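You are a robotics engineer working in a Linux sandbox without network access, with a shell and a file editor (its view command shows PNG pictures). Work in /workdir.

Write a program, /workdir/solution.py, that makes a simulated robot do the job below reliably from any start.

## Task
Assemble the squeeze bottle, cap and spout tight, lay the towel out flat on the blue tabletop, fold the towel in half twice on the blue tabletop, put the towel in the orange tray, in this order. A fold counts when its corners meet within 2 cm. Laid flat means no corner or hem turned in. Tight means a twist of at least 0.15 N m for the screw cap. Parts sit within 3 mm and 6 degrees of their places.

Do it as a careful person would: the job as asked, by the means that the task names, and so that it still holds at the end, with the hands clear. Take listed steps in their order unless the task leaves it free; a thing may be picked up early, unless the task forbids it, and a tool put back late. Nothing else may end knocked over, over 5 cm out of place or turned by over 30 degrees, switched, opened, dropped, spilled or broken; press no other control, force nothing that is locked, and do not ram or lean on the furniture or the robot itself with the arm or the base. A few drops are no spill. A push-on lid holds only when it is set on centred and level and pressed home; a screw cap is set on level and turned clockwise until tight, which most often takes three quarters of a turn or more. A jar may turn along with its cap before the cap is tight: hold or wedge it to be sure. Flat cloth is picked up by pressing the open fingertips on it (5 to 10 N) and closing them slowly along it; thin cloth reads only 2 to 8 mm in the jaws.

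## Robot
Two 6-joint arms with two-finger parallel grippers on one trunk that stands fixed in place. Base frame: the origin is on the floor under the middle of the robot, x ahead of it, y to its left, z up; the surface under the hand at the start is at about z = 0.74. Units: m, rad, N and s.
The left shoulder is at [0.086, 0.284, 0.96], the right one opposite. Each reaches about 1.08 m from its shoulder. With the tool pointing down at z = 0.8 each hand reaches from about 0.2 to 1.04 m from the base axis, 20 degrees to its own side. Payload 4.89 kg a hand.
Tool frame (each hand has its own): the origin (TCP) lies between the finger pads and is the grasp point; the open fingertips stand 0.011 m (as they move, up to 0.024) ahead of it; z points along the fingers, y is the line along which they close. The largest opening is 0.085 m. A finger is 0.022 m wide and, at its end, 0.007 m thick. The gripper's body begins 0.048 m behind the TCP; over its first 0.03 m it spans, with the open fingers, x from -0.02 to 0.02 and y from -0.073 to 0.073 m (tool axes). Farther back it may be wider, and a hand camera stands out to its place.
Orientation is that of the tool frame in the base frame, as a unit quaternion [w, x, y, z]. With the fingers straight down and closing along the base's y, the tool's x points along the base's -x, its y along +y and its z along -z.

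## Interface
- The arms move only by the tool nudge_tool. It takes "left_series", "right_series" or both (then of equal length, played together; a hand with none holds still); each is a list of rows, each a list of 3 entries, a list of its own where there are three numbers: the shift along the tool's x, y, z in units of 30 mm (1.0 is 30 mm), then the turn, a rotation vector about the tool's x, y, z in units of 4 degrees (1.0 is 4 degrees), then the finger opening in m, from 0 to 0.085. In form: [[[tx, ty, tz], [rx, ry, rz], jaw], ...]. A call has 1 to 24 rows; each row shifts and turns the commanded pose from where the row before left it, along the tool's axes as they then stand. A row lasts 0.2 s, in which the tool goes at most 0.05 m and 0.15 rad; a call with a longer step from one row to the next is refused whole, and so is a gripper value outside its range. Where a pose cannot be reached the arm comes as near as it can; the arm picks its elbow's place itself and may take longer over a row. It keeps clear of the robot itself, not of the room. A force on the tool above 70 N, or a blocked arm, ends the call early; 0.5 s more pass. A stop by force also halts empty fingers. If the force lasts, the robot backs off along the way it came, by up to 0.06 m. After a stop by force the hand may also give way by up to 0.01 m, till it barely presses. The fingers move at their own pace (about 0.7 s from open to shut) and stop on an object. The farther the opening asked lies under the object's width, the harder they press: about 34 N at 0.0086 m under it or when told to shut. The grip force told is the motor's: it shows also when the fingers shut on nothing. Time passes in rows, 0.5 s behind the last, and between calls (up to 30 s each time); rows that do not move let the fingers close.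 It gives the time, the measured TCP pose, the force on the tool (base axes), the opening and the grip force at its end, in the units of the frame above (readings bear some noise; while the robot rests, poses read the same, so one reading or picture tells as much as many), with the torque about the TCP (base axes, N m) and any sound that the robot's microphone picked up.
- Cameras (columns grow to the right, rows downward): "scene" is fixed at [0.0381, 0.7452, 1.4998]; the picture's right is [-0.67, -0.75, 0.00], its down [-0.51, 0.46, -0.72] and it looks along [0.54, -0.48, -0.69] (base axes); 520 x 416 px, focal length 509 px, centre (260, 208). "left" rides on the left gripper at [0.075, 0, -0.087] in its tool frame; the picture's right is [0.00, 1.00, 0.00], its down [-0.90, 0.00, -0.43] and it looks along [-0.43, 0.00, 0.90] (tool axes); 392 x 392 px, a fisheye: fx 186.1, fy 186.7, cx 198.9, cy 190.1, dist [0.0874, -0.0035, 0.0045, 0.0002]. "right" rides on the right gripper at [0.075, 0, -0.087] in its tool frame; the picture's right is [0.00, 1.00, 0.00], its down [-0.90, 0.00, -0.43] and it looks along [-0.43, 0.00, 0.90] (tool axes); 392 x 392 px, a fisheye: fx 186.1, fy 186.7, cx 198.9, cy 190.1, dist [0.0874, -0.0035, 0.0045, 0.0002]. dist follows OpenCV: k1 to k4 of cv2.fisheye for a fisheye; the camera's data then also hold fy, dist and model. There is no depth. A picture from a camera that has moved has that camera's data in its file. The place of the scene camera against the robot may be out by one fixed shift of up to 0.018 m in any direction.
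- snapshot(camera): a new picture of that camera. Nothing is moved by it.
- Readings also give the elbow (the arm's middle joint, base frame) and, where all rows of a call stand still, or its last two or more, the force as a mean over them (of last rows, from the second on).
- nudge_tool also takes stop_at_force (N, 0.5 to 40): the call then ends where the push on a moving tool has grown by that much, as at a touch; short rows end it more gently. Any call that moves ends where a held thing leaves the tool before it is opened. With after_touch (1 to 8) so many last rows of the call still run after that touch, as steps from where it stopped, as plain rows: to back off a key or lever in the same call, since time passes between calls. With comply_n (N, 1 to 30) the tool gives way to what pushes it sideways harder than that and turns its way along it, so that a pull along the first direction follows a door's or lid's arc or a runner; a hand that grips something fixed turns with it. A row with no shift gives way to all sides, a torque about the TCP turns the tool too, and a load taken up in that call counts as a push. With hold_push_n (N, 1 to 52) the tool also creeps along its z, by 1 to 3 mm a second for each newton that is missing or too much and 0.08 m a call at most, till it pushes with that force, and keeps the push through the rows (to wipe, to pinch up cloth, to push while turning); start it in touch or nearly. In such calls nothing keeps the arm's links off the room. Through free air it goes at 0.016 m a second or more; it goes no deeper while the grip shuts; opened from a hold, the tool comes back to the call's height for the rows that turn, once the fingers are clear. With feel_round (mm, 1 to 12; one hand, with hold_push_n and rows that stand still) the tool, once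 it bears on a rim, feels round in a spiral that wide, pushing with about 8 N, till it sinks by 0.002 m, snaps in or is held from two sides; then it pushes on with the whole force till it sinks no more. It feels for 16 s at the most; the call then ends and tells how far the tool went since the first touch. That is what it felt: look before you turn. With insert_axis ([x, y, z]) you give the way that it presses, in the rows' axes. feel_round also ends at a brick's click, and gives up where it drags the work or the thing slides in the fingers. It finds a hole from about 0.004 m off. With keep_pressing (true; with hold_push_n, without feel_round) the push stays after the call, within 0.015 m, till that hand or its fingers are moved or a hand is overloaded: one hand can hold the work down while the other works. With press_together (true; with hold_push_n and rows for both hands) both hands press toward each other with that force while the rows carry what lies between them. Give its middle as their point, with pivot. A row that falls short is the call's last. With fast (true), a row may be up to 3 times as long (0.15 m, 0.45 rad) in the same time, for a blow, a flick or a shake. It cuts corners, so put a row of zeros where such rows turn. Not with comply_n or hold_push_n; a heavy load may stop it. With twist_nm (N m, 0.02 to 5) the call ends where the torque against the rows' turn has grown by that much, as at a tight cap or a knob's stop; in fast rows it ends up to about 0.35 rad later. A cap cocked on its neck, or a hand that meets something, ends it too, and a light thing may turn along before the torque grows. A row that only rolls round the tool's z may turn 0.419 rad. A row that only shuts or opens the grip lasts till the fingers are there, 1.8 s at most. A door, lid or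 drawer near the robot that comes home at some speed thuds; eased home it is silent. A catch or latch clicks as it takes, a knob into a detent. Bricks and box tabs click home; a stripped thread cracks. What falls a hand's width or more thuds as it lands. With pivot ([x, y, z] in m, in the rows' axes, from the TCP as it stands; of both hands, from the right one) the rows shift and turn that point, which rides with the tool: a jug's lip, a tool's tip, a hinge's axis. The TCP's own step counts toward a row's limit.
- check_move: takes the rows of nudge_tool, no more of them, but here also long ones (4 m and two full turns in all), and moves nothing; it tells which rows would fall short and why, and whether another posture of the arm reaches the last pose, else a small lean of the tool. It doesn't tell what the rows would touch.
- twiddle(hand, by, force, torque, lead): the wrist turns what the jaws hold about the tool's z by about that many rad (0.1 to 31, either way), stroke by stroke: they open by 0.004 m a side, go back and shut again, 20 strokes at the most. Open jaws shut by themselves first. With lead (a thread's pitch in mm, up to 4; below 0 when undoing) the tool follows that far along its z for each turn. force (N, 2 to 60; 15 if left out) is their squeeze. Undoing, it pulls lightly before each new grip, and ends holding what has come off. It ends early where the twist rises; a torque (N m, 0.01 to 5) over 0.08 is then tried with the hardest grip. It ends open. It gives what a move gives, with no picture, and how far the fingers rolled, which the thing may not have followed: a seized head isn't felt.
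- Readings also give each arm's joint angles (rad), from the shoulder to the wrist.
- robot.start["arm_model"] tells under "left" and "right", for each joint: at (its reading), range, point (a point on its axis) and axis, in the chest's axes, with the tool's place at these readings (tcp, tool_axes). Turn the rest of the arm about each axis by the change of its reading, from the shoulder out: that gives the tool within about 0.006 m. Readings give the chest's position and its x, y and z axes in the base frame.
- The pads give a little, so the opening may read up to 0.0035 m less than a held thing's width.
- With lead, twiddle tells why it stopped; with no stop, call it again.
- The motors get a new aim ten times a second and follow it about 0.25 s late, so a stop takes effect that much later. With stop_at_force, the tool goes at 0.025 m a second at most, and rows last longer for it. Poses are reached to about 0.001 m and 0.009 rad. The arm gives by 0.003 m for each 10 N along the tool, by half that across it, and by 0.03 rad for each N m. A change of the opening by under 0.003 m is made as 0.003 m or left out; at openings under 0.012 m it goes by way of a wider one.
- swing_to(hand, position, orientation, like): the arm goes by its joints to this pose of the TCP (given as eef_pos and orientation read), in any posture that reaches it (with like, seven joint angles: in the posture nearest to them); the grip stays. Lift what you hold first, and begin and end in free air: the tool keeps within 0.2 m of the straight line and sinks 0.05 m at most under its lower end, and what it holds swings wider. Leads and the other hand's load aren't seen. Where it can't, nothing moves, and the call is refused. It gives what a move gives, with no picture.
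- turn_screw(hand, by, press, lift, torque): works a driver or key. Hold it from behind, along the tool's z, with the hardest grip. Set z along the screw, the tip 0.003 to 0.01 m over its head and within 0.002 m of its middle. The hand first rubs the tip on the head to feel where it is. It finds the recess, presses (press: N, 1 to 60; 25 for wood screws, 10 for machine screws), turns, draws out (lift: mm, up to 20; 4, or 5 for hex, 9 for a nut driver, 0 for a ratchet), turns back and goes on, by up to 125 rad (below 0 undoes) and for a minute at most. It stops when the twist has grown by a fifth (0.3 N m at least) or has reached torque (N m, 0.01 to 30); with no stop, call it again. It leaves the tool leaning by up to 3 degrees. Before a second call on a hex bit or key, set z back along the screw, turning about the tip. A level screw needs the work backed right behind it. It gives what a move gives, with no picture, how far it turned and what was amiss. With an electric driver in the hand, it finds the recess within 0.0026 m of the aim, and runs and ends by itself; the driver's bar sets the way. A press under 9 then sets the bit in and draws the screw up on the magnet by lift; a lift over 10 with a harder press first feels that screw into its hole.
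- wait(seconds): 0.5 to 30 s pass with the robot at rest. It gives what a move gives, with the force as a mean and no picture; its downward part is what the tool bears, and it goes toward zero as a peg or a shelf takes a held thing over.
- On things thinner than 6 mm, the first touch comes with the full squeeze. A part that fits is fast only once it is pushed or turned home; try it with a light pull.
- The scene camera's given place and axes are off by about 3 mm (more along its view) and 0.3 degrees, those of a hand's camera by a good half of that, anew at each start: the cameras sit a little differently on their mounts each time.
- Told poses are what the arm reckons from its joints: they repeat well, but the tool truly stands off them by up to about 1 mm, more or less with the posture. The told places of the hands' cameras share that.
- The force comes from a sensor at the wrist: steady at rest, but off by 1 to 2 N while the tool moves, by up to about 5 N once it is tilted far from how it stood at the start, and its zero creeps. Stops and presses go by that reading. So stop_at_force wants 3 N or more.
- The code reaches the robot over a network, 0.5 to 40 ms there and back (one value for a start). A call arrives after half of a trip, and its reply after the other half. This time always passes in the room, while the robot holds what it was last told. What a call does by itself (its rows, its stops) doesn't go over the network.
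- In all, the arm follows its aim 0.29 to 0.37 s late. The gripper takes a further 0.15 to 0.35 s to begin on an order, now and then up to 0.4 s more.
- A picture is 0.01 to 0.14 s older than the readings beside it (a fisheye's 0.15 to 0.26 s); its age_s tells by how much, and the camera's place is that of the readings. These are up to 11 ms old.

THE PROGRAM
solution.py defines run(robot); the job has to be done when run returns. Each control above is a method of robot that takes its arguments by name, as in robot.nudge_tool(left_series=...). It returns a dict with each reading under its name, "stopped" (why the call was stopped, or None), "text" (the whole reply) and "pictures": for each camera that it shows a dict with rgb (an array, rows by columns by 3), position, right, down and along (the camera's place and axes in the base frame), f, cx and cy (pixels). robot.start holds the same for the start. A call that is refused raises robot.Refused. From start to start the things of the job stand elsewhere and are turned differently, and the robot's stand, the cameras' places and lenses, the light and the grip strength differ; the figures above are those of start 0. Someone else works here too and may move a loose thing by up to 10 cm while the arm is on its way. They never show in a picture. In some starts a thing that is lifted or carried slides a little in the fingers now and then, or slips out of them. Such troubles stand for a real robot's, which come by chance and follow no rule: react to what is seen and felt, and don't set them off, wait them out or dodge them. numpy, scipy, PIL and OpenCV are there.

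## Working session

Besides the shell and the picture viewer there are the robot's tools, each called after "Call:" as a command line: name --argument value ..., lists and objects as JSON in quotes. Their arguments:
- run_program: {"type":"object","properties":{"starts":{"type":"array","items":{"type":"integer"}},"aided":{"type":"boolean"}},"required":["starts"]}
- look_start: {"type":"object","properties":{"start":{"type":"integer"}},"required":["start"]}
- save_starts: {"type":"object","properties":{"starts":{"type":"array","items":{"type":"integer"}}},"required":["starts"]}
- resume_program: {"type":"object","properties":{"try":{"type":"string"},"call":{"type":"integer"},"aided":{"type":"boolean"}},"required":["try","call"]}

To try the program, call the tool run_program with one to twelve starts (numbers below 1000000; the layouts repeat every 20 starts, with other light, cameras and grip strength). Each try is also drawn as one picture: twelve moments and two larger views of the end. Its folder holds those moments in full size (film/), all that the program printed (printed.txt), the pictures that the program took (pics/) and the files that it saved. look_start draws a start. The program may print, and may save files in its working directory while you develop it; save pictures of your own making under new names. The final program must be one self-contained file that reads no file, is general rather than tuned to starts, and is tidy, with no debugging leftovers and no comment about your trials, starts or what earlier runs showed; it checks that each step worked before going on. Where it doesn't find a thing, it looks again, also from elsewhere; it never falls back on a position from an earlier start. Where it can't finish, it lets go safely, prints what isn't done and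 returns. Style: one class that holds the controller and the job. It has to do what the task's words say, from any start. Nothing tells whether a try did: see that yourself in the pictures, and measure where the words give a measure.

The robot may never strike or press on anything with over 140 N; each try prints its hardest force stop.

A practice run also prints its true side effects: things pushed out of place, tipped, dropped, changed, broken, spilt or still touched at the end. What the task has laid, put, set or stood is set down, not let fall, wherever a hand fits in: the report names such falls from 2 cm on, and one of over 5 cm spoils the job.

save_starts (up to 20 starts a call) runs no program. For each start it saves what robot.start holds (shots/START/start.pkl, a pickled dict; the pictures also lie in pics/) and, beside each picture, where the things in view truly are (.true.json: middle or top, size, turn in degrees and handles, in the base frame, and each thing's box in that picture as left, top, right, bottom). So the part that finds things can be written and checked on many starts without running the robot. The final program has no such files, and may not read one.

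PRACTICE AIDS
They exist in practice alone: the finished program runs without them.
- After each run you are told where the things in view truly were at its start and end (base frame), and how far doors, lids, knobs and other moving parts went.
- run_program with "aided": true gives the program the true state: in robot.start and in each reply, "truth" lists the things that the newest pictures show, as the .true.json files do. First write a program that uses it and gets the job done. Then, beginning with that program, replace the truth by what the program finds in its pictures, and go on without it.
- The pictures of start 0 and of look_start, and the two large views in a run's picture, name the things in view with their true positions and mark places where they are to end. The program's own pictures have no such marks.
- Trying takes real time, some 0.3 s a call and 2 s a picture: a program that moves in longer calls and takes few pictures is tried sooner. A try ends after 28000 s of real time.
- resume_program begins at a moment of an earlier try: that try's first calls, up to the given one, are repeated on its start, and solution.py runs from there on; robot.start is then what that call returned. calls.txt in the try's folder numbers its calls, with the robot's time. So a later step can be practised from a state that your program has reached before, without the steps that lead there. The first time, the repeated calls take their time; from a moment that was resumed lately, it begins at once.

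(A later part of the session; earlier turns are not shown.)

```bash
cd /workdir; cat src/a_head.py
```

```text
"""Assemble the squeeze bottle, lay the towel out, fold it twice and put it in the tray."""
from itertools import chain
from types import SimpleNamespace

import cv2
import numpy as np
from scipy.spatial.transform import Rotation

HANDS = ("left", "right")
SIDE = {"left": 1.0, "right": -1.0}
UP = np.array([0.0, 0.0, 1.0])
LEFT = np.array([0.0, 1.0])
TABLE = 0.74
OPEN = 0.085
TIPS = 0.024
TRAVEL = TABLE + 0.23
ARM_BASE = {"left": np.array([0.06, 0.42]), "right": np.array([0.06, -0.42])}
TOWEL_LONG, TOWEL_SHORT, MARGIN, STRIPE = 0.435, 0.316, 0.021, 0.021
INSET = 0.03
HOLDER = 0.05

# Heights of the bottle's parts where they stand and where they belong.
NECK, SEATED_TUBE, TIGHT_CAP = TABLE + 0.128, TABLE + 0.130, TABLE + 0.140
LOOSE_TUBE, LOOSE_CAP, COLLAR = TABLE + 0.126, TABLE + 0.025, TABLE + 0.062

# Round marks: the radii of a dark middle and of the lighter band round it.
MOUTH = (0.006, 0.009, 0.010, 0.012)
BORE = (0.0, 0.002, 0.004, 0.009)
CAP_HOLE = (0.0, 0.003, 0.005, 0.009)

# Parts that stand: the height of the TCP and of their foot when they are gripped, their width there and the opening asked.
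STANDING = {"bottle": (NECK + 0.01, TABLE, 0.0246, 0.0), "capped bottle": (TIGHT_CAP + 0.008, TABLE, 0.0328, 0.0),
            "tube": (LOOSE_TUBE + 0.019, TABLE + 0.006, 0.0236, 0.018), "cap": (LOOSE_CAP + 0.008, TABLE, 0.0328, 0.0),
            "spout": (COLLAR + 0.017, COLLAR - 0.018, 0.0127, 0.0)}

# Parts that lie on their side, about the point where they are gripped and with x toward their upper end: their colour and the least
# fit that counts, their outline as bars (from, to, half width), the height and slope of their axis and the way to their foot;
# then the grip: its width and the opening asked, the tool's lean, and how far the point lies ahead of the TCP.
LYING = {
    "bottle": SimpleNamespace(colour="white", least=0.68, bars=[((-0.079, 0), (0.025, 0), 0.032), ((0, 0), (0.038, 0), 0.023), ((0, 0), (0.057, 0), 0.015)],
                              rest=0.028, slope=0.0, foot=0.075, size=0.055, squeeze=0.048, lean=-0.35, ahead=0.003),
    "tube": SimpleNamespace(colour="white", least=0.55, bars=[((-0.125, 0), (-0.01, 0), 0.003), ((-0.019, 0), (-0.005, 0), 0.01)],
                            rest=0.0124, slope=0.075, foot=0.125, size=0.0236, squeeze=0.018, lean=0.0, ahead=0.0136),
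    "cap": SimpleNamespace(colour="cap", least=0.55, bars=[((-0.0125, 0), (0.0125, 0), 0.0165)],
                           rest=0.0145, slope=0.0, foot=0.0145, size=0.0328, squeeze=0.0, lean=-0.6, ahead=0.018),
    "spout": SimpleNamespace(colour="yellow", least=0.45, bars=[((-0.022, 0), (0.016, 0), 0.0033), ((-0.012, 0), (0.002, 0), 0.0065), ((0.015, 0), (0.027, 0.02), 0.0025)],
                             rest=0.0065, slope=0.0, foot=0.022, size=0.0127, squeeze=0.0, lean=0.0, ahead=0.019)}

# Where the hand needs room on the table, about the TCP and with the camera at -x.
HAND = np.array([[0, 0.035], [0, -0.035], [0, 0.06], [0, -0.06], [-0.05, 0], [-0.075, 0.015], [-0.075, -0.015], [-0.095, 0]])

# A step that may be tried again, and a thing that can't be found.
Failed, Lost = RuntimeError, LookupError


def unit(v):
    v = np.asarray(v, float)
    return v / np.linalg.norm(v)


def norm(v):
    return float(np.linalg.norm(v))


def at(xy, z):
    return np.array([xy[0], xy[1], z], float)


def across(v):
    """The plane vector turned a quarter to the left."""
    return np.array([-v[1], v[0]], float)


def heading(v):
    return float(np.arctan2(v[1], v[0]))


def toward(angle):
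    return np.array([np.cos(angle), np.sin(angle)])


def wrap(angle):
    return (angle + np.pi) % (2 * np.pi) - np.pi


def turned(axis, angle):
    return Rotation.from_rotvec(unit(axis) * angle).as_matrix()


def down(yaw=0.0):
    """Tool axes with the fingers down and the camera looking along yaw."""
    return turned(UP, yaw) @ np.diag([-1.0, 1.0, -1.0])


def leaned(axes, way, angle):
    """The axes with the fingertips swung by angle toward a direction of the plane."""
    return turned([way[1], -way[0], 0.0], angle) @ axes


def within_reach(hand, position):
    """The position, drawn in toward the arm's base as far as a hand that points down needs it."""
    offset = position[:2] - ARM_BASE[hand]
    limit = np.sqrt(0.835 - (position[2] - 0.71) ** 2)
    return at(ARM_BASE[hand] + offset * min(1.0, limit / norm(offset)), position[2])


def wrist_yaw(place, yaw):
    """The nearest yaw that the left wrist can take over a place."""
    arm = heading(place[:2] - ARM_BASE["left"]) + 0.27
    return float(np.clip(yaw, max(arm - 2.7, -2.7), min(arm + 2.7, 2.7)))


def project(pic, points):
    """Pixels (column, row) of base-frame points in a hand camera's picture."""
    d = np.asarray(points, float) - pic["position"]
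    x, y, z = d @ pic["right"], d @ pic["down"], d @ pic["along"]
    r = np.hypot(x, y) + 1e-12
    t = np.arctan2(r, z)
    s = t * (1 + np.polyval([*pic["dist"][::-1], 0.0], t * t)) / r
    return np.stack([pic["cx"] - 0.5 + pic["f"] * x * s, pic["cy"] - 0.5 + pic["fy"] * y * s], -1)


def unhidden(pic, uv):
    """Which pixels show the room, not the open gripper or the lens's rim."""
    u, v = (uv[..., 0] - pic["cx"]) / pic["f"], (uv[..., 1] - pic["cy"]) / pic["fy"]
    rows, columns = pic["rgb"].shape[:2]
    inside = (uv[..., 0] > 1) & (uv[..., 0] < columns - 2) & (uv[..., 1] > 1) & (uv[..., 1] < rows - 2)
    return inside & (np.hypot(u, v) < 1.15) & ((v < 0.12) | (pic["open"] & (np.abs(u) < 0.3) & (v < 0.56)))


def colours(rgb):
    """Log red over blue, log green over blue and log brightness."""
    log = np.log(rgb.astype(np.float32) + 6)
    return np.stack([log[..., 0] - log[..., 2], log[..., 1] - log[..., 2], log.mean(-1)], -1)


def table_colour(pic):
    """The colour of the tabletop, which is the bluest large thing in any view."""
    c = colours(cv2.GaussianBlur(pic["rgb"], (0, 0), 1.5))[::2, ::2].reshape(-1, 3)
    c = c[c[:, 2] > 4.3]
    return np.median(c[c[:, 0] < np.percentile(c[:, 0], 8) + 0.12], axis=0)


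def plan_view(pic, centre, half, cell, z=TABLE):
    """The picture laid on a level plane, with its colours relative to the tabletop's."""
    steps = half - (np.arange(round(2 * half / cell)) + 0.5) * cell
    xy = np.stack(np.meshgrid(centre[0] + steps, centre[1] + steps, indexing="ij"), -1)
    uv = project(pic, np.dstack([xy, np.full(xy.shape[:2], z)])).astype(np.float32)
    rgb = cv2.remap(cv2.GaussianBlur(pic["rgb"], (0, 0), 0.6), uv[..., 0], uv[..., 1], cv2.INTER_LINEAR)
    warm, green, light = np.moveaxis(colours(rgb) - table_colour(pic), -1, 0)
    seen = unhidden(pic, uv)
    return SimpleNamespace(
        xy=xy, cell=cell, eye=pic["position"], rgb=rgb, seen=seen, warm=warm, green=green, light=light,
        blue=seen & (warm < 0.2) & (green < 0.3) & (light > -0.9),
        white=seen & (np.abs(warm - 0.36) < 0.14) & (light > -0.5),
        red=seen & (warm - green > 0.6) & (green < 0.48),
        orange=seen & (warm > 0.9) & (green > 0.52),
        yellow=seen & (warm > 0.65) & (green > 0.62 * warm),
        cap=seen & (green - warm > 0.3))


def whole_view(pic, z=TABLE):
    return plan_view(pic, (0.7, 0.0), 0.85, 0.0025, z)


def cells(view, points):
    """The index of points of the plane in the images of a plan view."""
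    index = np.round((view.xy[0, 0] - points) / view.cell).astype(int).clip(0, len(view.xy) - 1)
    return index[..., 0], index[..., 1]


def sample(view, image, points):
    return image[cells(view, points)]


def clearance(view, things):
    """The distance of each place from the nearest thing."""
    return cv2.distanceTransform((~things).astype(np.uint8), cv2.DIST_L2, 5) * view.cell


def band_kernel(cell, inner, outer, sector=None):
    """A filter that averages over a ring, or over one eighth of it."""
    steps = np.arange(-round(outer / cell), round(outer / cell) + 1) * cell
    x, y = np.meshgrid(steps, steps, indexing="ij")
    kernel = (np.hypot(x, y) >= inner) & (np.hypot(x, y) <= outer)
    if sector is not None and inner > 0:
        kernel &= np.abs(wrap(np.arctan2(y, x) - sector * np.pi / 4)) <= np.pi / 8
    return (kernel / kernel.sum()).astype(np.float32)


def band_mean(view, image, inner, outer, sector=None):
    return cv2.filter2D(image.astype(np.float32), -1, band_kernel(view.cell, inner, outer, sector))


def peaks(view, score, least, apart=0.03):
    """The places where a score is highest, best first."""
    score, found = score.copy(), []
    while score.max() > least and len(found) < 3:
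        found.append(view.xy.reshape(-1, 2)[score.argmax()])
        score[np.linalg.norm(view.xy - found[-1], axis=-1) < apart] = least
    return found


def find_mark(pic, guess, z, radii, reach):
    """The middle of a round mark at height z within reach of a guess, or None."""
    view = plan_view(pic, guess, reach + 0.015, 0.0004, z)
    inner, outer = (np.array([band_mean(view, view.light, *band, k) for k in range(8)]) for band in (radii[:2], radii[2:]))
    contrast = np.sort(outer - inner, axis=0)
    if radii is CAP_HOLE:
        coloured = band_mean(view, view.cap, 0.004, 0.014) > 0.6
    else:
        coloured = band_mean(view, view.seen & (np.abs(view.warm - 0.36) < 0.14), 0.0, 0.0105) > 0.9
    even = (contrast[:3].mean(0) - 2 * outer.std(0)) * (coloured & (np.linalg.norm(view.xy - guess, axis=-1) < reach))
    if even.max() < 0.19:
        return None
    near = np.linalg.norm(view.xy - view.xy.reshape(-1, 2)[even.argmax()], axis=-1) < 0.003
    score = contrast.mean(0)[near]
    return np.average(view.xy[near], axis=0, weights=(score - 0.7 * score.max()).clip(0))


def find_raised(pics, guess, z, radii):
    """The middle of a round mark near a guess, if two views bear out that it is at height z."""
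    first, second = (find_mark(pic, guess, z, radii, 0.03) for pic in pics)
    return None if first is None or second is None or norm(second - first) > 0.0028 else first


def find_spout(pic, guess, reach):
    """The middle of the spout's collar in the holder and the heading of its nozzle, seen from straight above, or None."""
    view = plan_view(pic, guess, reach + 0.03, 0.0004, COLLAR)
    stout = band_mean(view, view.yellow, 0.0, 0.0065) * (band_mean(view, view.cap, 0.0, 0.02) < 0.02)
    stout[np.linalg.norm(view.xy - guess, axis=-1) > reach] = 0
    if stout.max() < 0.7:
        return None
    spout = blob(view.yellow, stout == stout.max())
    stem = view.xy[spout & (stout > 0.9 * stout.max())].mean(0)
    nozzle = view.xy[spout & (np.linalg.norm(view.xy - stem, axis=-1) > 0.009)]
    if len(nozzle) < 30 or fit_box(view.xy[spout])[2] > 0.046 or sample(view, band_mean(view, view.blue, 0.008, 0.016), stem) > 0.3:
        return None
    along = unit(nozzle.mean(0) - stem)
    back = np.percentile((view.xy[spout] - stem) @ along, 0.7)
    return stem + (back + 0.006) * along, heading(along)


def on_bottle(pic, place):
    """Whether the bottle's round shoulder shows round a place."""
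    view = plan_view(pic, place, 0.04, 0.001, TABLE + 0.095)
    shoulder, beside = (np.abs(np.linalg.norm(view.xy - place, axis=-1) - radius) < 0.002 for radius in (0.024, 0.033))
    return (view.white | view.yellow | view.cap)[shoulder].mean() > 0.93 and view.white[beside].mean() < 0.45


def find_top(pic, guess):
    """The middle of the standing bottle near a guess and how many parts are on it, or None."""
    view = plan_view(pic, guess, 0.05, 0.0005, TIGHT_CAP)
    capped = band_mean(view, view.cap | view.yellow, 0.0, 0.016)
    if capped.max() > 0.85 and band_mean(view, view.yellow, 0.0, 0.016)[capped > 0.85].min() > 0.12:
        tops = [(view.xy[capped > capped.max() - 0.03].mean(0), 3)]
    else:
        marks = ((2, TIGHT_CAP, CAP_HOLE), (0, NECK, MOUTH), (1, SEATED_TUBE, BORE))
        tops = ((find_mark(pic, guess, z, radii, 0.03), parts) for parts, z, radii in marks)
    return next((top for top in tops if top[0] is not None and on_bottle(pic, top[0])), None)


def outline_points(part, step):
    """Points that fill a lying part's outline, and points of a band round it."""
    steps = np.arange(-0.14, 0.07, step) + step / 3
    points = np.stack(np.meshgrid(steps, step * np.arange(-round(0.04 / step), round(0.04 / step) + 1)), -1).reshape(-1, 2)
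    beyond = []
    for start, end, half in part.bars:
        offset, along = points - np.add(start, end) / 2, np.subtract(end, start)
        beyond.append(np.maximum(np.abs(offset @ unit(along)) - norm(along) / 2, np.abs(offset @ across(unit(along))) - half))
    beyond = np.min(beyond, axis=0)
    return points[beyond < 0], points[(beyond > step / 2) & (beyond < step * 1.5 + 0.001)]


def fit_outline(view, shown, part, places, angles, step):
    """For each place, how well the part's outline fits what is shown there at best, and its axes in that fit."""
    body, band = (points[::1 + len(points) * len(places) // 150000] for points in outline_points(part, step))
    frames = np.array([[toward(a), side * across(toward(a))] for a in angles for side in (1, -1)])
    scores = np.array([sample(view, shown, places[:, None] + body @ f).mean(1)
                       * (1 - sample(view, shown, places[:, None] + band @ f).mean(1)) for f in frames])
    return scores.max(0), frames[scores.argmax(0)]


def likely_places(pics, part, allowed):
    """The places where the pictures of the whole table may show a lying part, best first."""
    views = [whole_view(pic, TABLE + part.rest * 0.8) for pic in pics]
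    view, shown = views[0], np.sum([getattr(v, part.colour) for v in views], axis=0) / (np.sum([v.seen for v in views], axis=0) + 0.2)
    near = allowed & (band_mean(view, shown, 0.0, 0.01) > 0.1) & (band_mean(view, shown, part.size, part.size + 0.01) < 0.6)
    near[::2] = near[:, ::2] = False
    score = np.zeros(near.shape)
    if near.any():
        score[near] = fit_outline(view, shown, part, view.xy[near], np.radians(np.arange(0, 360, 4)), 0.003)[0]
    return peaks(view, score, 0.2)


def fit_lying(pic, part, guess, base):
    """The best fit near a guess of a part that lies at that height over the table."""
    view = plan_view(pic, guess, 0.18, 0.001, TABLE + base + part.rest * 0.8)
    shown = cv2.GaussianBlur(getattr(view, part.colour).astype(np.float32), (0, 0), 1.0)
    place, angle = guess, 0.0
    for reach, grain, sweep, turn in ((0.03, 0.003, 180, 4), (0.003, 0.0005, 5, 1)):
        steps = np.arange(-reach, reach + 1e-6, grain)
        places = place + np.stack(np.meshgrid(steps, steps), -1).reshape(-1, 2)
        scores, frames = fit_outline(view, shown, part, places, angle + np.radians(np.arange(-sweep, sweep, turn)), max(grain, 0.001))
        place, frame = places[scores.argmax()], frames[scores.argmax()]
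        angle = heading(frame[0])
    return SimpleNamespace(place=place, up=frame[0], base=base, frame=frame, view=view, score=scores.max())


def find_lying(pics, part, guess):
    """A part that two views show near a guess, on the table or on something low, with the points it covers and the room round it; or None."""
    found = fit_lying(pics[0], part, guess, 0.0)
    shift, way = fit_lying(pics[1], part, found.place, 0.0).place - found.place, pics[0]["position"] - pics[1]["position"]
    base = shift @ unit(way[:2]) * (found.view.eye[2] - TABLE) / norm(way[:2] + shift)
    if base > 0.02 > part.rest:
        found = fit_lying(pics[0], part, found.place, base)
    if found.score < part.least or base > HOLDER + 0.02:
        return None
    view, own = found.view, np.zeros(found.view.seen.shape, bool)
    own[cells(view, found.place + outline_points(part, 0.001)[0] @ found.frame)] = True
    found.points = view.xy[getattr(view, part.colour) & grown(own, 9)]
    found.room = clearance(view, opened(view.seen & (view.warm > 0.2) & ~grown(own, 11), 3))
    return found


def crowding(found, middle, yaw, width):
    """How badly a grip on a lying part is hemmed in by other things."""
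    frame = np.array([toward(yaw), across(toward(yaw))])
    fingers = np.array([(x, side * (width / 2 + y)) for x in (-0.009, 0, 0.009) for side in (-1, 1) for y in (0.005, 0.01, 0.014)])
    return (15 * (0.004 - sample(found.view, found.room, middle + fingers @ frame)).clip(0).sum()
            + (0.03 - sample(found.view, found.room, middle + HAND @ frame)).clip(0).sum())


def awkward(found, width):
    """Whether a lying part is turned or hemmed in so that it can't be gripped with the camera toward its upper end."""
    yaw = heading(-found.up)
    return wrist_yaw(found.place, yaw) != yaw or (not found.base and crowding(found, found.place, yaw, width) > 0.02)


def clearest_grip(found):
    """The middle, yaw and width of a grip on a lying part that keeps the hand clear of other things; not the same each time."""
    centre, options = found.points.mean(0), []
    for spot in found.points[::1 + len(found.points) // 60]:
        for yaw in np.linspace(wrist_yaw(spot, -np.pi), wrist_yaw(spot, np.pi), 21):
            side = across(toward(yaw))
            between = (found.points[np.abs((found.points - spot) @ toward(yaw)) < 0.012] - spot) @ side
            middle, width = spot + side * (between.max() + between.min()) / 2, np.ptp(between)
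            cost = crowding(found, middle, yaw, width) + 2 * width + 10 * (width > 0.068) + 1.5 * norm(middle - centre) + 0.005 * abs(yaw)
            options.append((cost + np.random.uniform(0, 0.03), middle, yaw, width))
    return min(options, key=lambda option: option[0])[1:]


def bottle_likeness(pic, places):
    """How well the picture fits a bottle that stands at each of the places, and where it can tell."""
    rows, columns = pic["rgb"].shape[:2]
    warm = (colours(cv2.GaussianBlur(pic["rgb"], (0, 0), 0.6)) - table_colour(pic))[..., 0]
    white, blue = np.abs(warm - 0.36) < 0.14, warm < 0.2
    ray = places - pic["position"][:2]
    side = ray[..., ::-1] * [-1, 1] / (np.linalg.norm(ray, axis=-1, keepdims=True) + 1e-9)

    def share(mask, spots):
        uv = np.array([project(pic, np.dstack([places + offset * side, np.full(places.shape[:2], TABLE + z)]))
                       for offset, z in spots])
        hit = mask[uv[..., 1].round().astype(int).clip(0, rows - 1), uv[..., 0].round().astype(int).clip(0, columns - 1)]
        return hit.mean(0), unhidden(pic, uv).all(0)

    inside, seen = share(white, [(s * 0.022, z) for s in (-1, 0, 1) for z in (0.003, 0.03, 0.09)] + [(0, 0.11), (0, 0.127)])
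    beside, _ = share(blue, [(s * 0.037, z) for s in (-1, 1) for z in (0.003, 0.03, 0.06, 0.09)])
    return inside ** 3 * (0.3 + 0.7 * beside), seen


def disc(size):
    size = max(1, round(size)) | 1
    return cv2.getStructuringElement(cv2.MORPH_ELLIPSE, (size, size))


def opened(mask, size):
    return cv2.morphologyEx(mask.astype(np.uint8), cv2.MORPH_OPEN, disc(size)) > 0


def hull(mask):
    if not mask.any():
        return mask
    return cv2.fillConvexPoly(np.zeros(mask.shape, np.uint8), cv2.convexHull(cv2.findNonZero(mask.astype(np.uint8))), 1) > 0


def grown(mask, size):
    return cv2.dilate(mask.astype(np.uint8), disc(size)) > 0


def filled(mask):
    outlines, _ = cv2.findContours(mask.astype(np.uint8), cv2.RETR_EXTERNAL, cv2.CHAIN_APPROX_NONE)
    return cv2.drawContours(np.zeros(mask.shape, np.uint8), outlines, -1, 1, -1) > 0


def blob(mask, weight):
    """The connected part of mask that holds the most of weight; empty if none holds any."""
    count, labels = cv2.connectedComponents(mask.astype(np.uint8))
    score = np.bincount(labels[mask & weight], minlength=count)
    return (labels == score.argmax()) & mask


def outline(view, mask):
    """The points round a connected mask, in order."""
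    lines, _ = cv2.findContours(mask.astype(np.uint8), cv2.RETR_EXTERNAL, cv2.CHAIN_APPROX_NONE)
    line = max(lines, key=len)[:, 0]
    return view.xy[line[:, 1], line[:, 0]]


def farthest(points, direction, depth=0.001):
    """The middle of the points that lie farthest along a direction."""
    reach = points @ unit(direction)
    best = points[reach.argmax()]
    return points[(reach >= reach.max() - depth) & (np.linalg.norm(points - best, axis=1) < 0.02)].mean(0)


def fit_line(points):
    middle = points.mean(0)
    return middle, np.linalg.svd(points - middle, full_matrices=False)[2][0]


def fit_box(points):
    """Middle, long axis, length and width of the smallest rectangle round the points."""
    (x, y), (a, b), angle = cv2.minAreaRect((points * 1000).astype(np.float32))
    axis = toward(np.radians(angle))
    return np.array([x, y]) / 1000, axis if a >= b else across(axis), max(a, b) / 1000, min(a, b) / 1000


def inside(box, points, margin=0.0):
    offset = points - box.middle
    return (np.abs(offset @ box.axis) < box.length / 2 + margin) & (np.abs(offset @ across(box.axis)) < box.width / 2 + margin)


def behind(view, box):
    """Where a box that stands on the table covers a plan view."""
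    shares = np.linspace(0, box.height / (view.eye[2] - TABLE), 3)
    return np.any([inside(box, view.xy + (view.eye[:2] - view.xy) * s, 0.004) for s in shares], axis=0)


def measure_towel(view, mask):
    """The box round the towel's outline, the outline's corners (far or near, left or right) and how well they fill the box."""
    rim = outline(view, mask)
    middle, axis, _, _ = fit_box(rim)
    axis = max(axis, across(axis), key=lambda a: abs(a[1]))
    left = axis * np.sign(axis[1])
    far = -across(left)
    depth, breadth = np.ptp(rim @ far), np.ptp(rim @ left)
    corners = {(i, j): farthest(rim, i * far + j * left) for i in (-1, 1) for j in (-1, 1)}
    blunt = max(norm(middle + (i * depth * far + j * breadth * left) / 2 - c) for (i, j), c in corners.items())
    area = mask.sum() * view.cell ** 2
    return SimpleNamespace(view=view, mask=mask, stripes=opened(view.red & mask, 9), rim=rim, middle=middle, left=left, far=far,
                           corners=corners, depth=depth, breadth=breadth, blunt=blunt, fill=area / (depth * breadth),
                           spread=area / (TOWEL_LONG * TOWEL_SHORT))


def stripe_depths(towel, start, end, skip):
    """How far the stripe's outer and inner border lie inside the outline, along a side that has the towel to its left."""
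    along = unit(end - start)
    steps, offsets = np.arange(skip, norm(end - start) - skip, 0.004), np.arange(-0.05, 0.09, 0.001)
    points = start + steps[:, None, None] * along + offsets[None, :, None] * across(along)
    cloth, stripe = (np.where(sample(towel.view, image, points), offsets, np.nan) for image in (towel.mask, towel.stripes))
    hem = np.fmin.reduce(cloth, axis=1)
    return np.fmin.reduce(stripe, axis=1) - hem, np.fmax.reduce(stripe, axis=1) - hem


def hem_lies_out(towel, end):
    """Whether the near (-1) or far (1) hem shows at full length, with its whole white margin outside the stripe."""
    side = towel.corners[end, -end], towel.corners[end, end]
    return norm(side[1] - side[0]) > TOWEL_LONG - 0.012 and bool((stripe_depths(towel, *side, 0.006)[0] >= MARGIN - 0.005).all())


def hems_meet(towel, start, end):
    """Whether the layers' hems lie on each other along a side: no lower one shows much beyond the top one."""
    outer, inner = stripe_depths(towel, start, end, 0.012)
    return bool(((outer >= MARGIN - 0.005) & (inner <= MARGIN + STRIPE + 0.013)).all())


def stripe_pieces(towel, edge):
    """The long pieces of stripe, longest first: a spot inside either end, their side, near (-1) or far (1), and whether they run steeply."""
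    count, labels = cv2.connectedComponents(towel.stripes.astype(np.uint8))
    pieces = []
    for label in range(1, count):
        points = towel.view.xy[labels == label]
        middle, along = fit_line(points)
        steep = abs(along[1]) < 0.65
        points = points[np.abs(points[:, 0] - edge - 0.19) < (0.17 if steep else 1.0)]
        reach = (points - middle) @ along * np.copysign(1, along[1])
        if len(reach) and np.ptp(reach) > (0.19 if steep else 0.22):
            right, left = (points[np.abs((s * reach).max() - INSET - s * reach) < 0.012].mean(0) for s in (-1, 1))
            end = 1 if (towel.view.xy[towel.mask].mean(0) - right) @ across(left - right) > 0 else -1
            if min(right[0], left[0]) > edge + 0.03:
                pieces.append(SimpleNamespace(length=np.ptp(reach), right=right, left=left, end=end, steep=steep))
    return sorted(pieces, key=lambda p: -p.length)


def trailing_path(start, end, length):
    """A path for cloth that hangs by that length: its lower end is set down and dragged, and the rest follows."""
    way, spare = np.sign(end - start), abs(end - start) - length
    path = [(start, length + 0.03), (start + 0.01 * way, length + 0.01), (start + 0.06 * way, length - 0.02),
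            (start + (0.06 + spare) * way, length - 0.04), (end - 0.015 * way, 0.024), (end, 0.009)]
    return [(depth, 0, height, 0) for depth, height in path]


def hem_path(end, overhang):
    """A path that lays the towel down by one hem. The other trails, drawn over the table's edge or dragged on the top."""
    length = TOWEL_SHORT - 0.052
    if end < 0:
        return trailing_path(*((0.31, -0.012) if overhang else (0.35, 0.05)), length)
    return [(depth, 0, height, 0) for depth, height in ((-0.06, 0.32), (-0.06, 0.17), (0.03, 0.16), (0.2, 0.09), (0.295, 0.024), (0.31, 0.009))]


def sideways_path(end, side, slack):
    """A path that lays the towel down so that the side that dangles trails as well."""
    path = [(0.0, 1, 0.35), (0.02, 1, 0.29), (0.08, 1, 0.24), (0.19, 1, 0.17), (0.23, 0.7, 0.12), (0.29, 0.07, 0.03), (0.30, 0, 0.009)]
    return [(0.01 + way if end > 0 else 0.35 - way, side * (min(0.14, 2 * slack + 0.02) * trail - slack), height, 0) for way, trail, height in path]
```

```bash
cd /workdir; cat src/b_motion.py src/c_survey.py
```

```text
class Job:
    """The controller of both arms and the steps of the job."""

    def __init__(self, robot):
        self.robot = robot
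        self.now, self.heard = robot.start, []
        self.jaw = {h: OPEN if self.width(h) > 0.08 else 0.0 for h in HANDS}
        self.mount = {h: np.zeros(3) for h in HANDS}
        self.map = self.edge = self.pictures = None
        self.places, self.leads, self.surveys = {}, {}, 0
        self.held = self.origin = self.foot = self.lean = self.upright = None
        self.spot = self.parts = self.nozzle = None
        self.steadied = self.tight = self.snapped = False
        self.held_end = 1
        self.misses = self.passes = self.short_passes = self.slack = 0
        self.doubled = self.last_loose = None
        self.done = [False] * 4

    # ---- readings and motion ----

    def call(self, name, **arguments):
        try:
            reply = getattr(self.robot, name)(**arguments)
        except self.robot.Refused as error:
            raise Failed(str(error)) from error
        if "left_eef_pos" in reply:
            self.now = reply
        self.heard += [line for line in reply["text"].splitlines() if line.startswith("heard")]
        return reply

    def pos(self, hand):
        return np.array(self.now[hand + "_eef_pos"], float)

    def axes(self, hand):
        return Rotation.from_quat(np.roll(self.now[hand + "_orientation"], -1)).as_matrix()

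    def width(self, hand):
        return self.now[hand + "_grip_width"]

    def force(self, hand):
        return np.array(self.now[hand + "_force"], float)

    def picture(self, hand):
        pic = dict(self.call("snapshot", camera=hand)["pictures"][hand], open=self.width(hand) > 0.08)
        pic["position"] = pic["position"] + self.axes(hand) @ self.mount[hand]
        return pic

    def rows(self, hand, poses):
        """The rows that lead from the hand's present pose through (position, axes, jaw) poses."""
        p, r = self.pos(hand), self.axes(hand)
        rows = []
        for q, s, jaw in poses:
            turn = Rotation.from_matrix(r.T @ s).as_rotvec() / np.radians(4)
            rows.append([(r.T @ (q - p) / 0.03).tolist(), turn.tolist(), float(jaw)])
            p, r = q, s
        return rows

    def sampled(self, stations, step, turn):
        """Stations ({hand: (position, axes, jaw)}, any of them None to keep it) cut into rows' worth of poses."""
        last = {h: (self.pos(h), self.axes(h), self.jaw[h]) for h in HANDS if any(h in s for s in stations)}
        poses = []
        for station in stations:
            goal = {h: tuple(old if new is None else np.asarray(new, float)
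                             for old, new in zip(last[h], (*station.get(h, ()), None, None, None))) for h in last}
            spin = {h: [Rotation.from_matrix(pose[h][1] @ down().T).as_rotvec() for pose in (last, goal)] for h in last}
            length = max(max(norm(goal[h][0] - last[h][0]) / step, norm(spin[h][1] - spin[h][0]) / turn) for h in last)
            count = max(1, int(np.ceil(length - 1e-6)))
            for t in np.arange(1, count + 1) / count:
                poses.append({h: ((1 - t) * last[h][0] + t * goal[h][0],
                                  Rotation.from_rotvec((1 - t) * spin[h][0] + t * spin[h][1]).as_matrix() @ down(),
                                  goal[h][2]) for h in last})
            last = goal
        return poses

    def play(self, series, **options):
        """Run {hand: rows}. True if a touch or twist that was asked for ended it; any other stop is an error."""
        stopped = self.call("nudge_tool", **{h + "_series": rows for h, rows in series.items()}, **options)["stopped"]
        self.jaw.update({h: rows[-1][2] for h, rows in series.items()})
        if stopped and "asked" not in stopped:
            raise Failed(stopped)
        return bool(stopped)

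    def miss(self, station):
        return max(max(norm(self.pos(h) - p), 0.05 * Rotation.from_matrix(self.axes(h).T @ r).magnitude())
                   for h, (p, r, _) in station.items())

    def move(self, *stations, step=0.04, turn=0.115, rest=0, within=0.005, **options):
        """Go through the stations in straight lines. True if a touch that was asked for ended it."""
        poses = self.sampled(stations, step, turn)
        poses += poses[-1:] * rest
        for first in range(0, len(poses), 24):
            part = poses[first:first + 24]
            if self.play({h: self.rows(h, [p[h] for p in part]) for h in part[0]}, **options):
                return True
            if self.miss(part[-1]) > within:
                self.call("wait", seconds=0.5)
            if self.miss(part[-1]) > 0.03:
                raise Failed("a pose is out of reach")
        if self.miss(poses[-1]) > within:
            mend = self.sampled(poses[-1:] * 2, step, turn)[:24]
            if self.play({h: self.rows(h, [p[h] for p in mend]) for h in mend[0]}, **options):
                return True
            if self.miss(poses[-1]) > 0.012:
                raise Failed("a pose is out of reach")
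        return False

    def go(self, hand, position=None, axes=None, jaw=None, **options):
        return self.move({hand: (position, axes, jaw)}, **options)

    def shift(self, hand, by, **options):
        return self.go(hand, self.pos(hand) + by, **options)

    def stand(self, hand, jaws, **options):
        """Rows that only set the fingers."""
        return self.play({hand: [[[0, 0, 0], [0, 0, 0], float(w)] for w in jaws]}, **options)

    def lower(self, hand, z, force=4, step=0.003):
        """Go straight down to z at most. True if the hand met something."""
        return self.go(hand, at(self.pos(hand), z), step=step, stop_at_force=force)

    def can_reach(self, *stations):
        """Whether the arms get through the stations in straight lines."""
        series = {h + "_series": self.rows(h, [(*s[h][:2], self.jaw[h]) for s in stations]) for h in stations[0]}
        return "fall short" not in self.call("check_move", **series)["text"]

    def rise(self, height, hands=HANDS):
        low = {h: (within_reach(h, at(self.pos(h), height)),) for h in hands if self.pos(h)[2] < height - 0.005}
        if low:
            self.move(low, step=0.03)

    def hanging(self):
        """How much higher the left hand must keep for what hangs from it."""
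        return 0.06 if self.held == "tube" else 0.0

    def travel(self, hand, position, axes, jaw=None, height=TRAVEL, **options):
        """Go up, across and down to a pose."""
        level = max(height + self.hanging(), position[2])
        self.move({hand: (within_reach(hand, at(self.pos(hand), max(level, self.pos(hand)[2]))),)},
                  {hand: (within_reach(hand, at(position, level)), axes, jaw)}, {hand: (position,)}, rest=1, **options)

    def parked(self, hand):
        return np.array([0.40, SIDE[hand] * 0.52, TABLE + 0.30]), down(), OPEN

    # ---- the table as a whole ----

    def survey(self):
        """Look over the table from high up, each time from other places: its top, its front edge, the tray and where the parts may be."""
        hands = ["left"] if self.steadied else HANDS
        back, out = ((0.0, 0.0), (0.07, 0.12), (0.035, 0.06))[self.surveys % 3]
        self.surveys += 1
        self.rise(TABLE + 0.30, hands)
        self.pictures = []
        for x, y in ((0.52, 0.44), (0.76, 0.54), (0.72, 0.22)):
            self.move({h: (np.array([x - back, SIDE[h] * (y + out), TABLE + 0.35]), down(), None if self.held and h == "left" else OPEN)
                       for h in hands}, rest=1)
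            self.pictures += [self.picture(h) for h in hands]
        if "right" in hands:
            self.go("right", *self.parked("right"))
            self.places["tray"] = self.find_tray(self.pictures) or self.places.get("tray")
        self.read_table(self.pictures)

    def read_table(self, pics):
        views = [whole_view(pic) for pic in pics]
        view = views[0]
        bare = opened(np.any([v.blue for v in views], axis=0), 3)
        bare = blob(bare, bare)
        x, y = view.xy[..., 0], view.xy[..., 1]
        edge = float(np.median(np.where(bare, x, 9.0).min(0)[bare.any(0)]))
        top = (x > edge + 0.008) & (y > y[bare].min() + 0.015) & (y < y[bare].max() - 0.015)
        view.things = opened(top & ~bare, 3)
        self.map, self.edge = view, edge
        small = top & (band_mean(view, opened(view.things, 0.11 / view.cell), 0.0, 0.03) < 0.75)
        near = np.linalg.norm(view.xy - ARM_BASE["left"], axis=-1) < 0.92
        view.open = top & near & (band_mean(view, bare, 0.035, 0.05) > 0.25)
        small &= near
        around = small * band_mean(view, bare, 0.025, 0.055)
        uncapped = self.agreed(pics, COLLAR, "cap", 0.02) < 0.01
        self.leads = {"tube": [], "cap": peaks(view, self.agreed(pics, LOOSE_CAP, "cap", 0.014) * around.clip(0) ** 0.5, 0.15),
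                      "spout": peaks(view, self.agreed(pics, COLLAR, "yellow", 0.007) * around * uncapped, 0.03)}
        coarse = SimpleNamespace(xy=view.xy[::2, ::2])
        likeness, seen = np.array([bottle_likeness(pic, coarse.xy) for pic in pics]).swapaxes(0, 1)
        covered = small & (band_mean(view, view.things, 0.0, 0.02) > 0.8)
        alone = covered * band_mean(view, bare, 0.04, 0.06).clip(0) ** 0.5
        self.leads["bottle"] = peaks(coarse, (likeness * seen).sum(0) / (seen.sum(0) + 0.5) * alone[::2, ::2], 0.25)

    def agreed(self, pics, z, colour, radius):
        """The share of a colour round each place at height z, as the pictures that show the place agree on it."""
        views = [whole_view(pic, z) for pic in pics]
        shares = np.array([band_mean(v, getattr(v, colour), 0.0, radius) for v in views])
        return (shares.clip(0) ** 0.5).sum(0) ** 2 / (np.sum([v.seen for v in views], axis=0) + 0.5) ** 2

    def find_tray(self, pics):
        """The middle of the tray and the direction of its long side, or None."""
        views = [whole_view(pic, TABLE + 0.035) for pic in pics]
        votes = np.sum([v.orange for v in views], axis=0)
        against = np.sum([v.blue for v in views], axis=0)
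        mask = opened((votes > 0) & (against == 0), 5)
        mask = blob(mask, mask)
        middle, axis, length, width = fit_box(views[0].xy[mask]) if mask.any() else (None, None, 0, 0)
        if width < 0.18:
            return None
        return SimpleNamespace(middle=middle, axis=axis * np.sign(axis[0]), length=length, width=width, height=0.035)

    def locate_tray(self):
        """Look at the tray where it was last seen, as it may have been moved; else look over the table."""
        for _ in range(5):
            old = self.places.get("tray")
            self.places["tray"] = new = old and self.find_tray([self.look_down(old.middle)])
            if new is None:
                self.survey()
            elif norm(new.middle - old.middle) < 0.02:
                return
        raise Lost("the tray is not in sight")

    def lane(self):
        """The y of the strip beside the tray where the towel is worked on."""
        tray = self.places["tray"]
        rim = tray.middle[1] + (abs(tray.axis[0]) * tray.width + abs(tray.axis[1]) * tray.length) / 2
        return rim + TOWEL_LONG / 2 + 0.022

    def room(self, *ignored):
        """The distance of each place from the nearest thing, leaving out what lies in the (middle, radius) discs."""
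        things = self.map.things.copy()
        for middle, radius in ignored:
            things[np.linalg.norm(self.map.xy - middle, axis=-1) < radius] = False
        return clearance(self.map, things)

    def mark(self, middle, radius, taken):
        self.map.things[np.linalg.norm(self.map.xy - middle, axis=-1) < radius] = taken

    def roomy_axes(self, spot, radius):
        """Downward axes that keep the fingers and the camera clear of whatever stands round a spot."""
        room = self.room((spot, radius))

        def cost(yaw):
            clear = sample(self.map, room, spot + HAND @ turned(UP, yaw)[:2, :2].T)
            return ((0.04 - clear).clip(0) ** 2).sum() + 2e-5 * abs(yaw)

        return down(min((wrist_yaw(spot, yaw) for yaw in np.radians(np.arange(-135, 136, 15))), key=cost))

    def side_axes(self, position, lean):
        """Axes for the left hand that lean that far with the camera on top, from a side where the wrist has room."""
        room = self.room((position[:2], 0.06))

        def cost(angle):
            behind = position[:2] - np.outer(np.arange(0.06, 0.34, 0.03), toward(angle))
            return (0.07 - sample(self.map, room, behind)).clip(0).sum() + 0.1 * abs(angle + 2.3)

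        for angle in sorted(np.radians(np.arange(-195, -74, 15)), key=cost):
            axes = leaned(down(angle + np.pi), toward(angle), lean)
            if self.can_reach(*[{"left": (position + height * UP, axes)} for height in (0.15, 0.0)]):
                return axes
        raise Failed("the hand can't come from the side")

    def free_spot(self):
        """A place with room all round, in easy reach of the left hand."""
        spots = np.array([self.in_lane(depth) + y * LEFT for depth in np.arange(0.1, 0.33, 0.02) for y in np.arange(-0.1, 0.61, 0.02)])
        strain = np.abs(np.linalg.norm(spots - ARM_BASE["left"], axis=1) - 0.55)
        return spots[(sample(self.map, self.room(), spots).clip(0, 0.15) - strain.clip(0.18) - 0.05 * strain).argmax()]

    def work_spot(self, bottle):
        """A place for the bottle well beside the towel's lane, with room for both hands; where it stands, if that will do."""
        room = self.room((bottle, 0.05))
        spots = [self.in_lane(depth) + y * LEFT for depth in np.arange(0.06, 0.27, 0.01) for y in np.arange(0.40, 0.51, 0.01)]

        def cost(spot):
            depth, aside = spot - self.in_lane(0.0)
            behind = spot - np.outer([0.08, 0.12, 0.16], unit(spot - ARM_BASE["right"]))
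            return (30 * max(0.0, 0.11 - sample(self.map, room, spot)) + 3 * (0.04 - sample(self.map, room, behind)).clip(0).sum()
                    + 30 * max(0.0, norm(spot - ARM_BASE["right"]) - 1.03) + 30 * max(0.0, 0.39 - aside) + 0.5 * aside
                    + 1.5 * abs(depth - 0.16) + 0.2 * (spot is not bottle))

        return min([bottle, *spots], key=cost)

    def low_way(self, start, end):
        """A point to go by so that the bottle, carried low, passes clear of other things; or None."""
        room = self.room((start, 0.05))
        for aside in sorted(np.arange(-0.16, 0.17, 0.02), key=abs):
            via = (start + end) / 2 + aside * across(unit(end - start))
            way = np.vstack([np.linspace(start, via, 30), np.linspace(via, end, 30)])
            if via[0] > self.edge + 0.06 and sample(self.map, room, way).min() > 0.042:
                return via
        return None
```

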